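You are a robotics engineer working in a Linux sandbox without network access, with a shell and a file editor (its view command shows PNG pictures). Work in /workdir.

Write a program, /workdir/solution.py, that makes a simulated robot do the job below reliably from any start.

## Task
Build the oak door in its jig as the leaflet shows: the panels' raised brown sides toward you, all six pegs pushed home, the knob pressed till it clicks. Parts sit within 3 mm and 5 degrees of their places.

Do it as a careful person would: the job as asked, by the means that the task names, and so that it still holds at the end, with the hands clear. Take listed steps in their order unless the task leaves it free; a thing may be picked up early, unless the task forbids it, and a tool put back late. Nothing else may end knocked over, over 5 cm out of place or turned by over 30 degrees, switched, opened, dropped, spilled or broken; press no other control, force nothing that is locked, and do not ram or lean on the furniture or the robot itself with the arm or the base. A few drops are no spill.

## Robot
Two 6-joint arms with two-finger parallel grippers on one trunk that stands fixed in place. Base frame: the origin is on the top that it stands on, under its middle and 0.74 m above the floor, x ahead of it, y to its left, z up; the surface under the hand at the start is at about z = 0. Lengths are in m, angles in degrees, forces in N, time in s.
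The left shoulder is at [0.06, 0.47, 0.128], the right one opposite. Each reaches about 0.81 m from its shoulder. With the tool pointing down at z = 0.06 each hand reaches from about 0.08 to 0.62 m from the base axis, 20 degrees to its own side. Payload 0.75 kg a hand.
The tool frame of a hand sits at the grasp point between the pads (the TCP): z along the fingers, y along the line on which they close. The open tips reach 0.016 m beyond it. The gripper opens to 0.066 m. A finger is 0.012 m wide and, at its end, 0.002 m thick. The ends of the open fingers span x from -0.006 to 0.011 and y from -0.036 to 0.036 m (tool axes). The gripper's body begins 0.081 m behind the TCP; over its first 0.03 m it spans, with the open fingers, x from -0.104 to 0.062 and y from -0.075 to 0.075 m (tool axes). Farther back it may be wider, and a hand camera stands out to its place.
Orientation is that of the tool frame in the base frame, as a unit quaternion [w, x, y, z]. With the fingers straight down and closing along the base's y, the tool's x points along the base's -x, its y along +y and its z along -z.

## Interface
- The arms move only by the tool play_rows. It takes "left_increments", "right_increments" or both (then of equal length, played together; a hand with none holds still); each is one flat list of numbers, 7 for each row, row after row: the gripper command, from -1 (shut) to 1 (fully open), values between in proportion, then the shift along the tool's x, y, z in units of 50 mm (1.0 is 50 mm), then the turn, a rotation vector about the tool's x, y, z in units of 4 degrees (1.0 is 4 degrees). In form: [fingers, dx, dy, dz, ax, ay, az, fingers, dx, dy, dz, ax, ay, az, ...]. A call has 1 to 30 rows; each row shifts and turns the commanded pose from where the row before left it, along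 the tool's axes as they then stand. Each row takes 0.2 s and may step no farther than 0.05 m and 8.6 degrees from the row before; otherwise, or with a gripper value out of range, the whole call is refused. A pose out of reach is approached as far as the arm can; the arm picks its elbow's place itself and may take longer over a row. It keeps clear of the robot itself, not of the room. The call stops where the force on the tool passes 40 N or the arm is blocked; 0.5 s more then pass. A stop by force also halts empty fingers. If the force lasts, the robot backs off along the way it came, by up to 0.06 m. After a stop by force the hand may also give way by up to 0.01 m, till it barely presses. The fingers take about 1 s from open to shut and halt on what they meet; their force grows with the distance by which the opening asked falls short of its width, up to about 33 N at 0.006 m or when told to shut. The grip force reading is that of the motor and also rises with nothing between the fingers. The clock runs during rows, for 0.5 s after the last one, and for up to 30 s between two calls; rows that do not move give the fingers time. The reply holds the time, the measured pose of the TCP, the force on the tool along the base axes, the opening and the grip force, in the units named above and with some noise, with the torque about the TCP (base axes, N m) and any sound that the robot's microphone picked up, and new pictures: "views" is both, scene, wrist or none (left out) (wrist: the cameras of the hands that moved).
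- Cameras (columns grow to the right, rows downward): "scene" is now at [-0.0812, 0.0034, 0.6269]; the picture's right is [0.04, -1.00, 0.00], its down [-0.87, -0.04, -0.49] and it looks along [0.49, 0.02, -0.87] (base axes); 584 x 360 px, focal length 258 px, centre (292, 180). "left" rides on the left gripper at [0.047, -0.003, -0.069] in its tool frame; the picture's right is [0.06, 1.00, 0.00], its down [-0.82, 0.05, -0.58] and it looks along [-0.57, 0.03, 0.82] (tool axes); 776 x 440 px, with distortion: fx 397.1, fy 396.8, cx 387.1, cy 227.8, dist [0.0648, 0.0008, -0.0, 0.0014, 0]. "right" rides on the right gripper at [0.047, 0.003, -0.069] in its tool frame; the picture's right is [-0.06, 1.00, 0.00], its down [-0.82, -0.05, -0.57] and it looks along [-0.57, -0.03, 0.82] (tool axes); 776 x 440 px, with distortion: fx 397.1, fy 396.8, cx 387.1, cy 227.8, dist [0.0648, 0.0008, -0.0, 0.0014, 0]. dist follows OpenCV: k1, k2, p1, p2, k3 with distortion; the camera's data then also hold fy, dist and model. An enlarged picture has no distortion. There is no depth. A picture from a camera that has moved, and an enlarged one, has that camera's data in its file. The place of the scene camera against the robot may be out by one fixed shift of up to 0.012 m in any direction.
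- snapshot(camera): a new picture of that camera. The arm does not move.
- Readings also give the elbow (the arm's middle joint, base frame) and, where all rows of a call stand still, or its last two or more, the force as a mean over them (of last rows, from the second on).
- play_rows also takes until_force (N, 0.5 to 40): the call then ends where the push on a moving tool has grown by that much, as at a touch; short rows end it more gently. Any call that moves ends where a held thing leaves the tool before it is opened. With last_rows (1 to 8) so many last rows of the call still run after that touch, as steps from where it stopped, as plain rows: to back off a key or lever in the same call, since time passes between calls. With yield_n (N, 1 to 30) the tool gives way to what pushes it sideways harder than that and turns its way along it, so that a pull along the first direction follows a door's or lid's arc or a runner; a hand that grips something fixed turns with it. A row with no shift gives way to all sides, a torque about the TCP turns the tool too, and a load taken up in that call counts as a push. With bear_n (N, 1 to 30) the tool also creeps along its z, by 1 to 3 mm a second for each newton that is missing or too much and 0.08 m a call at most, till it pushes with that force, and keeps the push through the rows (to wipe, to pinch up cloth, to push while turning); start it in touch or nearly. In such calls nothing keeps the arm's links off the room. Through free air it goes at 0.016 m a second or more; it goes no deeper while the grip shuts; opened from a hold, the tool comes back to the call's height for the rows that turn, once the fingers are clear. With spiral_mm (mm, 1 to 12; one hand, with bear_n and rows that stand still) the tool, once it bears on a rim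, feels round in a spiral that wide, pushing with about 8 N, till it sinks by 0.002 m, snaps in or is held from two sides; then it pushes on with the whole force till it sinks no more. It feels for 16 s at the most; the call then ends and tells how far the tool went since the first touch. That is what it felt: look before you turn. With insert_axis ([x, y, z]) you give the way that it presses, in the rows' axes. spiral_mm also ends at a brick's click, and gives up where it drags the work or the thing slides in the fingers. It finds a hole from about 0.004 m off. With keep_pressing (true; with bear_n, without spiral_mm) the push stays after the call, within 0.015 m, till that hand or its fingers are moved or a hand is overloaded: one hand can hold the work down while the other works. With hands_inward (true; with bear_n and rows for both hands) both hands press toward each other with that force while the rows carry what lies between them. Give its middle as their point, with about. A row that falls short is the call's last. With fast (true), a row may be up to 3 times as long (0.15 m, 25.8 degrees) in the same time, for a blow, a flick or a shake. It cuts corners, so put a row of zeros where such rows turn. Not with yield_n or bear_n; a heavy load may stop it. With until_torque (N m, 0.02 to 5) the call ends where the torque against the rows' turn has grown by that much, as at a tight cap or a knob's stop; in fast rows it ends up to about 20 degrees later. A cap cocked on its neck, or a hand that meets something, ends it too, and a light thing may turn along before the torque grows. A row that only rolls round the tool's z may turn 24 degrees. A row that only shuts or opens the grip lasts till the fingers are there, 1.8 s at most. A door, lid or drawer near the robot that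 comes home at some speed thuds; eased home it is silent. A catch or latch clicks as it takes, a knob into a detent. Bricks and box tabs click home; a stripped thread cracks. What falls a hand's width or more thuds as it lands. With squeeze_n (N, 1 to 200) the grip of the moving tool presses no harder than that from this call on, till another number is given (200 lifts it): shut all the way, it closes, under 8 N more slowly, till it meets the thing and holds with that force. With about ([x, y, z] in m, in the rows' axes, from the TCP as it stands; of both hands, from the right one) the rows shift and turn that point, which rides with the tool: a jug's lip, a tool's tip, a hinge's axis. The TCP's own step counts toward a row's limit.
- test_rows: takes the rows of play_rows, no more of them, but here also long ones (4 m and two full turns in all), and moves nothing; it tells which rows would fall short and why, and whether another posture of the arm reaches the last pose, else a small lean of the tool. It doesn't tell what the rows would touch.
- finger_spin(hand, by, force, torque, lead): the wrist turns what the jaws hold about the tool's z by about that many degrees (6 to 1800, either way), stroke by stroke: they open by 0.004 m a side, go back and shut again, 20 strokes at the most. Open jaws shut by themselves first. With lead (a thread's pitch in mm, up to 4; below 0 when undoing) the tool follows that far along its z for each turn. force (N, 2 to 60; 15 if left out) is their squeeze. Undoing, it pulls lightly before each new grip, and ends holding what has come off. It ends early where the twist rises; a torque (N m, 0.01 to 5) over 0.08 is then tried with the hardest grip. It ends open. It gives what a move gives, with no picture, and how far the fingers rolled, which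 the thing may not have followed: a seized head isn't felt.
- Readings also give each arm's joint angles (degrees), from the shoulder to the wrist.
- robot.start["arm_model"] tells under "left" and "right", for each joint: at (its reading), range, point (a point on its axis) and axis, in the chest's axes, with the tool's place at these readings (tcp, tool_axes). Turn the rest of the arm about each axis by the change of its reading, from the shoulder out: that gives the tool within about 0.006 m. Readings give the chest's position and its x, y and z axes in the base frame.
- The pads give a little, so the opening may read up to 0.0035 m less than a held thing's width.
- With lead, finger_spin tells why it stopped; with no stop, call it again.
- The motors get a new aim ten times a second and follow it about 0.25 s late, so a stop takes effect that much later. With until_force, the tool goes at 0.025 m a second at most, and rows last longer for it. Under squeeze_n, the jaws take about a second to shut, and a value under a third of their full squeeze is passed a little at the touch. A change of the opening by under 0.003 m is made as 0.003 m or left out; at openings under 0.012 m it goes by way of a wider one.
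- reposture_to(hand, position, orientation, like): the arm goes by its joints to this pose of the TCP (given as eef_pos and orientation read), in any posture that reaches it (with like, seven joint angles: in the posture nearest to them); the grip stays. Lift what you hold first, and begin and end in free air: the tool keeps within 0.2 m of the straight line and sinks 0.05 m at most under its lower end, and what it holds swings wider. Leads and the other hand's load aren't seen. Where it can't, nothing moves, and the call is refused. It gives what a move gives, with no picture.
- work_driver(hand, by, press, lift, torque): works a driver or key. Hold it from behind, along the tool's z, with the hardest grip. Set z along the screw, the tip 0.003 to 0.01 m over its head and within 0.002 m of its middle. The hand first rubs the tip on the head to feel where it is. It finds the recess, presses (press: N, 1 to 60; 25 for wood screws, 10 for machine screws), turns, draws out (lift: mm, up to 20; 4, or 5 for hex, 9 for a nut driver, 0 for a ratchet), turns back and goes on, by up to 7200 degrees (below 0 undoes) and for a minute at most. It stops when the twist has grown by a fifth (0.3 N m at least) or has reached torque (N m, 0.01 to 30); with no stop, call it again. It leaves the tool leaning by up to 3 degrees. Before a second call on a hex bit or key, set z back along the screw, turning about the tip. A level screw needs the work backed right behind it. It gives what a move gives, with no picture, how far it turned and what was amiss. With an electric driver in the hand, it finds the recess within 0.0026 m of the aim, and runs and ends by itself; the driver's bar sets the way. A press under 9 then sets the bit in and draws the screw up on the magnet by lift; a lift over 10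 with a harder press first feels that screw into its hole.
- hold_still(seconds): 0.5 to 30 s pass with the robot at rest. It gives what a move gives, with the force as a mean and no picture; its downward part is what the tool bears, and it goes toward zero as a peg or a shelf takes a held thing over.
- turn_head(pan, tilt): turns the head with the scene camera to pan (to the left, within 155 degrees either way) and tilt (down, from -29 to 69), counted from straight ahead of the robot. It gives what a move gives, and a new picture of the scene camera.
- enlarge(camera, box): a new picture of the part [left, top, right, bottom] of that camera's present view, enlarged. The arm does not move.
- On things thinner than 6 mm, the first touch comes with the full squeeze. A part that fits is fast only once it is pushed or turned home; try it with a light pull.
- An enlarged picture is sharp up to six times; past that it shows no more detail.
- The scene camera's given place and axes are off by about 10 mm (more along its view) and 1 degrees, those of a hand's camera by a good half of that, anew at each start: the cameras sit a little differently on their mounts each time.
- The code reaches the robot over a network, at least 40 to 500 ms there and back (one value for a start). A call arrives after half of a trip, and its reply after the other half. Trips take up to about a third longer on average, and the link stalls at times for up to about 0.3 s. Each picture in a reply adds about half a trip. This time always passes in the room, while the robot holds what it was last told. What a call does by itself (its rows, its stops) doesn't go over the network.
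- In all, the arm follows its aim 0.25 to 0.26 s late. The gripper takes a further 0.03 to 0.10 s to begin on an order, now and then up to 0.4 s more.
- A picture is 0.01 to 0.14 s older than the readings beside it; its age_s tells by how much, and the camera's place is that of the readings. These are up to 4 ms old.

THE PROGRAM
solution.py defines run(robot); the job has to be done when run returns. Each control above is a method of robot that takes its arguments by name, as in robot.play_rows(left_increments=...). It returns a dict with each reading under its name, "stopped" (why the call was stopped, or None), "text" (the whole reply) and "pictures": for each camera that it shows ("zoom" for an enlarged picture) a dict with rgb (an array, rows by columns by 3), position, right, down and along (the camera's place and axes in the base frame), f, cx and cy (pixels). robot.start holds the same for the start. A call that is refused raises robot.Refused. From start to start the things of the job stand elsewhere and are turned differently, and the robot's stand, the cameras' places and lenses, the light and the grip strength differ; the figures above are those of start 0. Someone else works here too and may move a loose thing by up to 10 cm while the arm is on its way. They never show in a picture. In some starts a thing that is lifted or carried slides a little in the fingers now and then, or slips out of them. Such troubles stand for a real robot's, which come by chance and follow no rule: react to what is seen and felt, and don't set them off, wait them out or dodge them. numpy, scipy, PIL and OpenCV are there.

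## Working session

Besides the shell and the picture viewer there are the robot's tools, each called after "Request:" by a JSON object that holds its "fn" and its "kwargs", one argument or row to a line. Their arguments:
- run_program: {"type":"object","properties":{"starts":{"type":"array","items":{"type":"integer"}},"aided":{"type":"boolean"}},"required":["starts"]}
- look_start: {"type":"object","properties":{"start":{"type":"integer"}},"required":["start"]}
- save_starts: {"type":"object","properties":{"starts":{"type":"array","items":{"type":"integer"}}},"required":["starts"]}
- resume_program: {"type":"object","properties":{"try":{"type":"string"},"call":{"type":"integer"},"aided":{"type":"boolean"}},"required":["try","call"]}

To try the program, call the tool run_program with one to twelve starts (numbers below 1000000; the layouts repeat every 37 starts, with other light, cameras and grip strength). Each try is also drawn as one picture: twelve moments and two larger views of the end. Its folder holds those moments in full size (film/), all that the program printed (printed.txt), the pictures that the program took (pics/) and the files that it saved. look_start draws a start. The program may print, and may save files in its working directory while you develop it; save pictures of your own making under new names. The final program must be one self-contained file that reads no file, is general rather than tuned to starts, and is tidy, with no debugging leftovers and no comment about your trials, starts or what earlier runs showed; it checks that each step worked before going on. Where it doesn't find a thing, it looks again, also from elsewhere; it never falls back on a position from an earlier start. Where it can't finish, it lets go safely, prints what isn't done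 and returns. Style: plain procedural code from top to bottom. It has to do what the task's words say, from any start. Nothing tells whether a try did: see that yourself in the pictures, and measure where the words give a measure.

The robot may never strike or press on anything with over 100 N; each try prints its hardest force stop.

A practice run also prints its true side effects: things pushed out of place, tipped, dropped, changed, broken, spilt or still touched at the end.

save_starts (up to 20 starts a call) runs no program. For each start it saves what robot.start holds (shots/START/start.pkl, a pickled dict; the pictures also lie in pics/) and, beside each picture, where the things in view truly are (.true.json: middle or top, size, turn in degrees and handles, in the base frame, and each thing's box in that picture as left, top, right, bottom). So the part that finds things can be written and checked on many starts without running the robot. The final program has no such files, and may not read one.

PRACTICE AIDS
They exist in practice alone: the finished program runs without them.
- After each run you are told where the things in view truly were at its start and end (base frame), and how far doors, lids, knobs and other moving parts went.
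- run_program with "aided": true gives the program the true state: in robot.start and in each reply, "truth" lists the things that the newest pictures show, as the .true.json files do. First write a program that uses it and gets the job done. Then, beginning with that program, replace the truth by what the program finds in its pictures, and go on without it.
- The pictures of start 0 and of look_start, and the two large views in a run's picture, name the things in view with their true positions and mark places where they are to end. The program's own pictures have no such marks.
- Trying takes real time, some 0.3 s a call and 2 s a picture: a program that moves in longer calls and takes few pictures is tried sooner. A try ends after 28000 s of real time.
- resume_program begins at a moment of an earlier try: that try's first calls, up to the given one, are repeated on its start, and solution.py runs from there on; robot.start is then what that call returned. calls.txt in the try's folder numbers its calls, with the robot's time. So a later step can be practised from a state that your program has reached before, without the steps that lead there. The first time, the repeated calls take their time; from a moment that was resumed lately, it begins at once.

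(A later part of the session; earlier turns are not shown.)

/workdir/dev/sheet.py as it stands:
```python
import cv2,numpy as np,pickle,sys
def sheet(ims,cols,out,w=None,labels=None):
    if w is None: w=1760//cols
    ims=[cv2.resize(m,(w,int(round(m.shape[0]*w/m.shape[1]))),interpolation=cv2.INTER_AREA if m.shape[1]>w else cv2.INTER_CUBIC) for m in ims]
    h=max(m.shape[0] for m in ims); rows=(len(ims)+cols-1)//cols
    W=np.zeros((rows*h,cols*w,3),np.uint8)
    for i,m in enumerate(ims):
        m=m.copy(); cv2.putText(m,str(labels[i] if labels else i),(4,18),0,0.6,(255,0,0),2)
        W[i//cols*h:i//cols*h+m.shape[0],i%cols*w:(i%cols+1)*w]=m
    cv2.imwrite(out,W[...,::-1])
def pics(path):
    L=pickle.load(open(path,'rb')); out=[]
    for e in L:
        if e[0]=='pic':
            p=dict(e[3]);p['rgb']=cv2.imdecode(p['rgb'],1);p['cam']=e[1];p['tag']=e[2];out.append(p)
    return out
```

View /workdir/v/a.png

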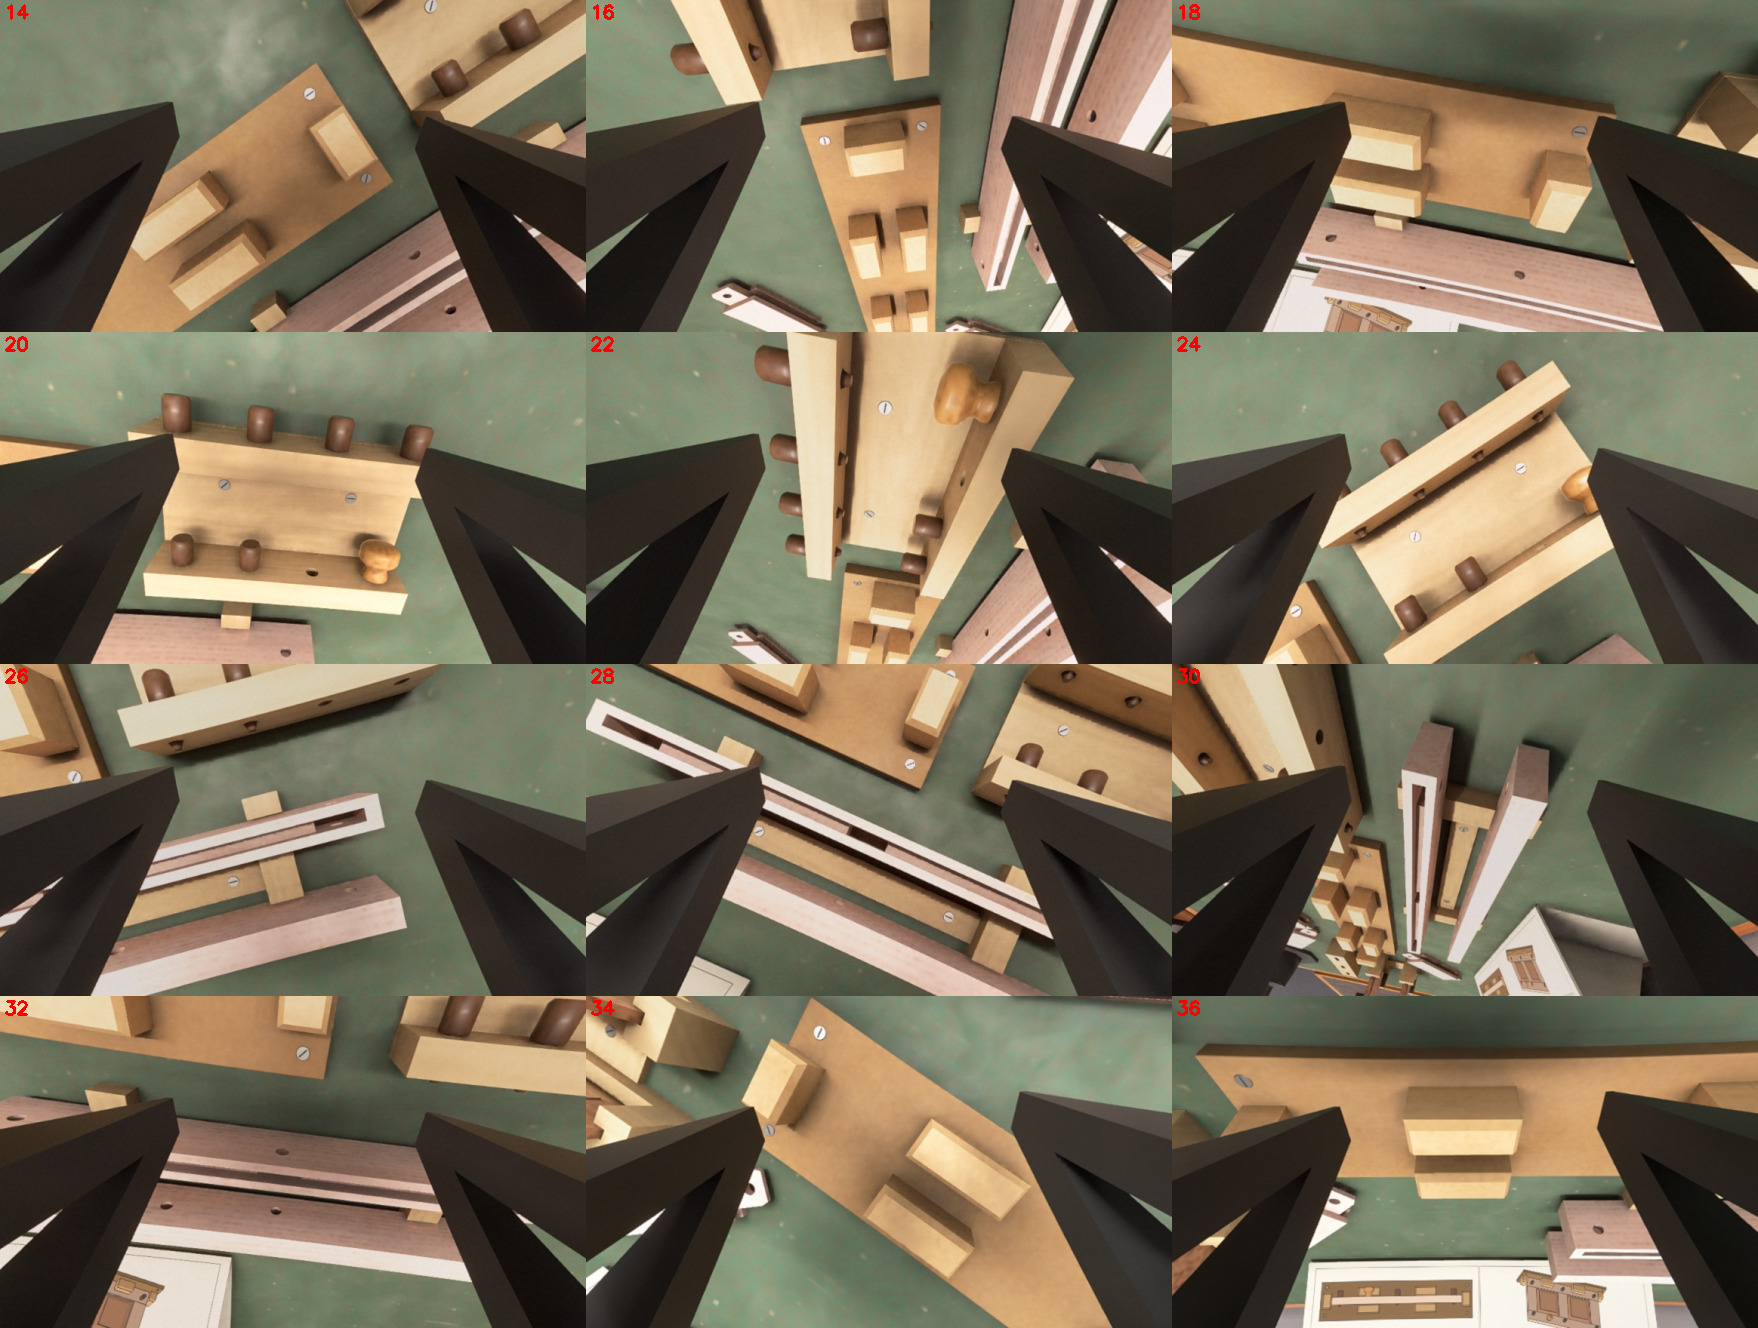

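View /workdir/v/b.png

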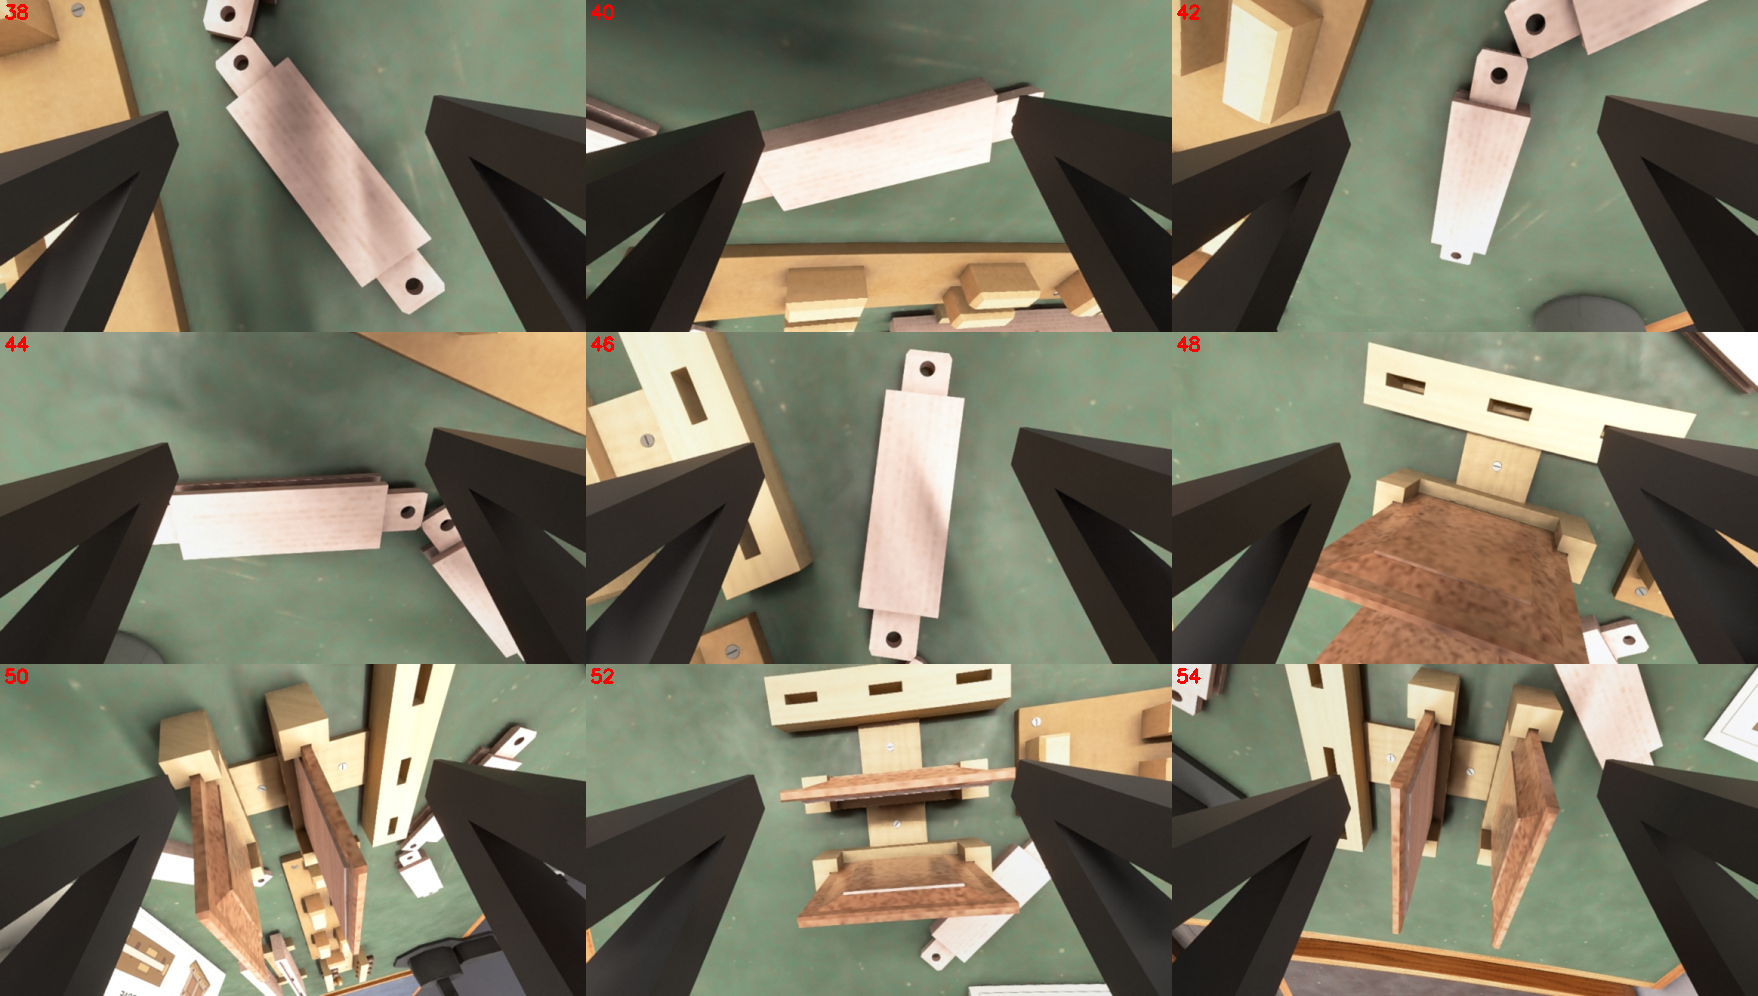

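View /workdir/v/c.png

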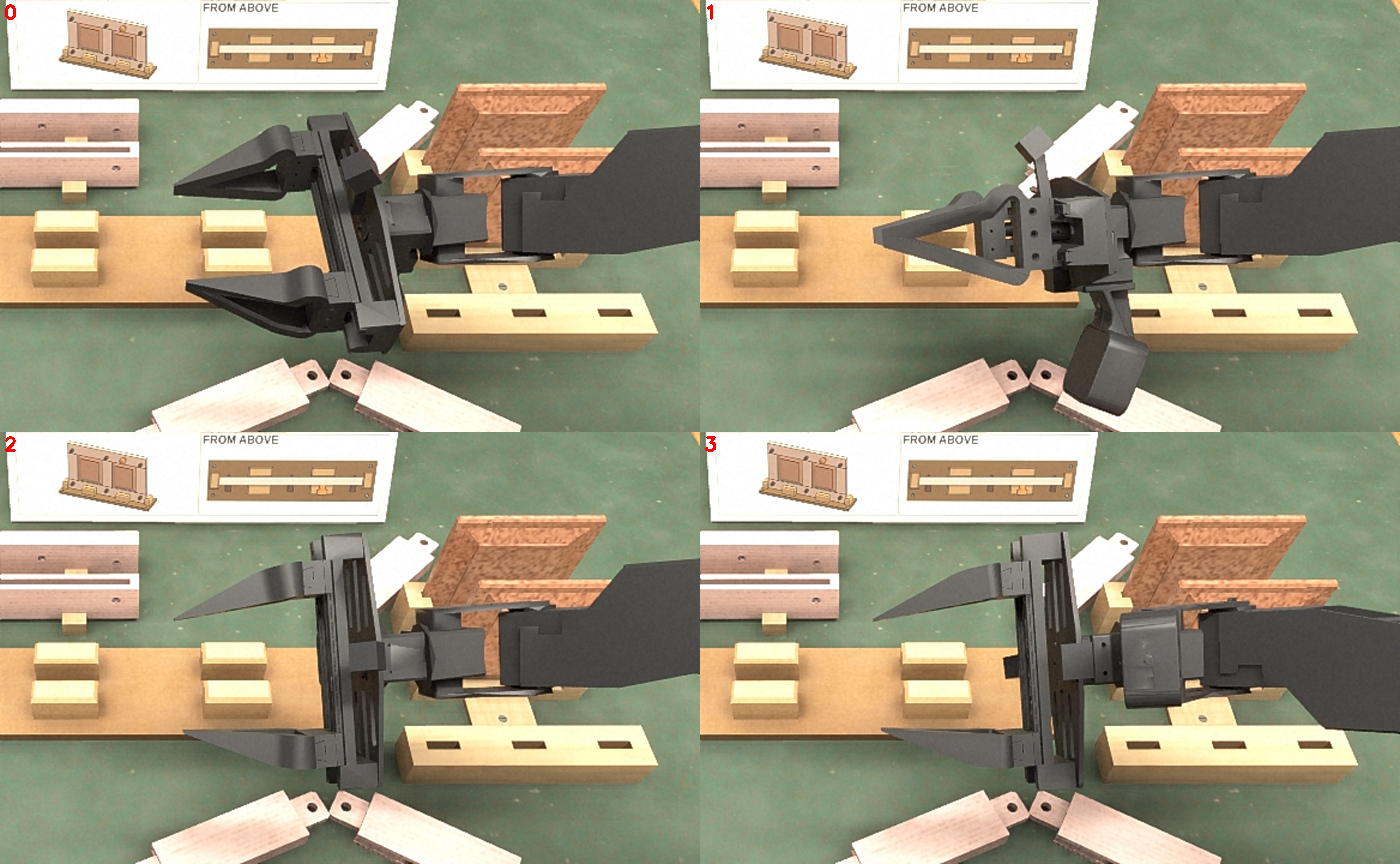

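```bash
cd /workdir
python3 -c "
from dev.sheet import *
P=pics('runs/006_start24/log.pkl')
# rectify the head zooms on to a plane z=h, with a 10 mm grid
def rect(ps,x0,x1,y0,y1,h,s=2500):
    X,Y=np.meshgrid(np.arange(x1,x0,-1/s),np.arange(y1,y0,-1/s),indexing='ij')
    W=np.zeros(X.shape+(3,),np.uint8)
    for p in ps:
        d=np.dstack([X,Y,X*0+h])-p['position']; z=d@p['along']
        u=(p['cx']+p['f']*(d@p['right'])/z-.5).astype('f4');v=(p['cy']+p['f']*(d@p['down'])/z-.5).astype('f4')
        m=(u>0)&(u<583)&(v>0)&(v<359); W[m]=cv2.remap(p['rgb'],u,v,cv2.INTER_CUBIC)[m]
    for x in np.arange(np.ceil(x0*50)/50,x1,0.02):
        r=int((x1-x)*s); cv2.line(W,(0,r),(12,r),(255,0,0)); cv2.putText(W,'%d'%round(x*1000),(14,r+4),0,.4,(255,255,0))
    for y in np.arange(np.ceil(y0*50)/50,y1,0.02):
        c=int((y1-y)*s); cv2.line(W,(c,0),(c,12),(255,0,0)); cv2.putText(W,'%d'%round(y*1000),(c-12,24),0,.4,(255,255,0))
    return W
ps=P[11:14]+P[1:11]
a=rect(ps,0.24,0.60,-0.24,0.44,0.0)
b=rect(ps,0.22,0.52,-0.48,-0.2,0.0)
cv2.imwrite('v/a.png',a[...,::-1])
sheet([b,P[51]['rgb'],P[55]['rgb'],P[53]['rgb']],2,'v/b.png',w=700)
"
```

```text
(no output)
```

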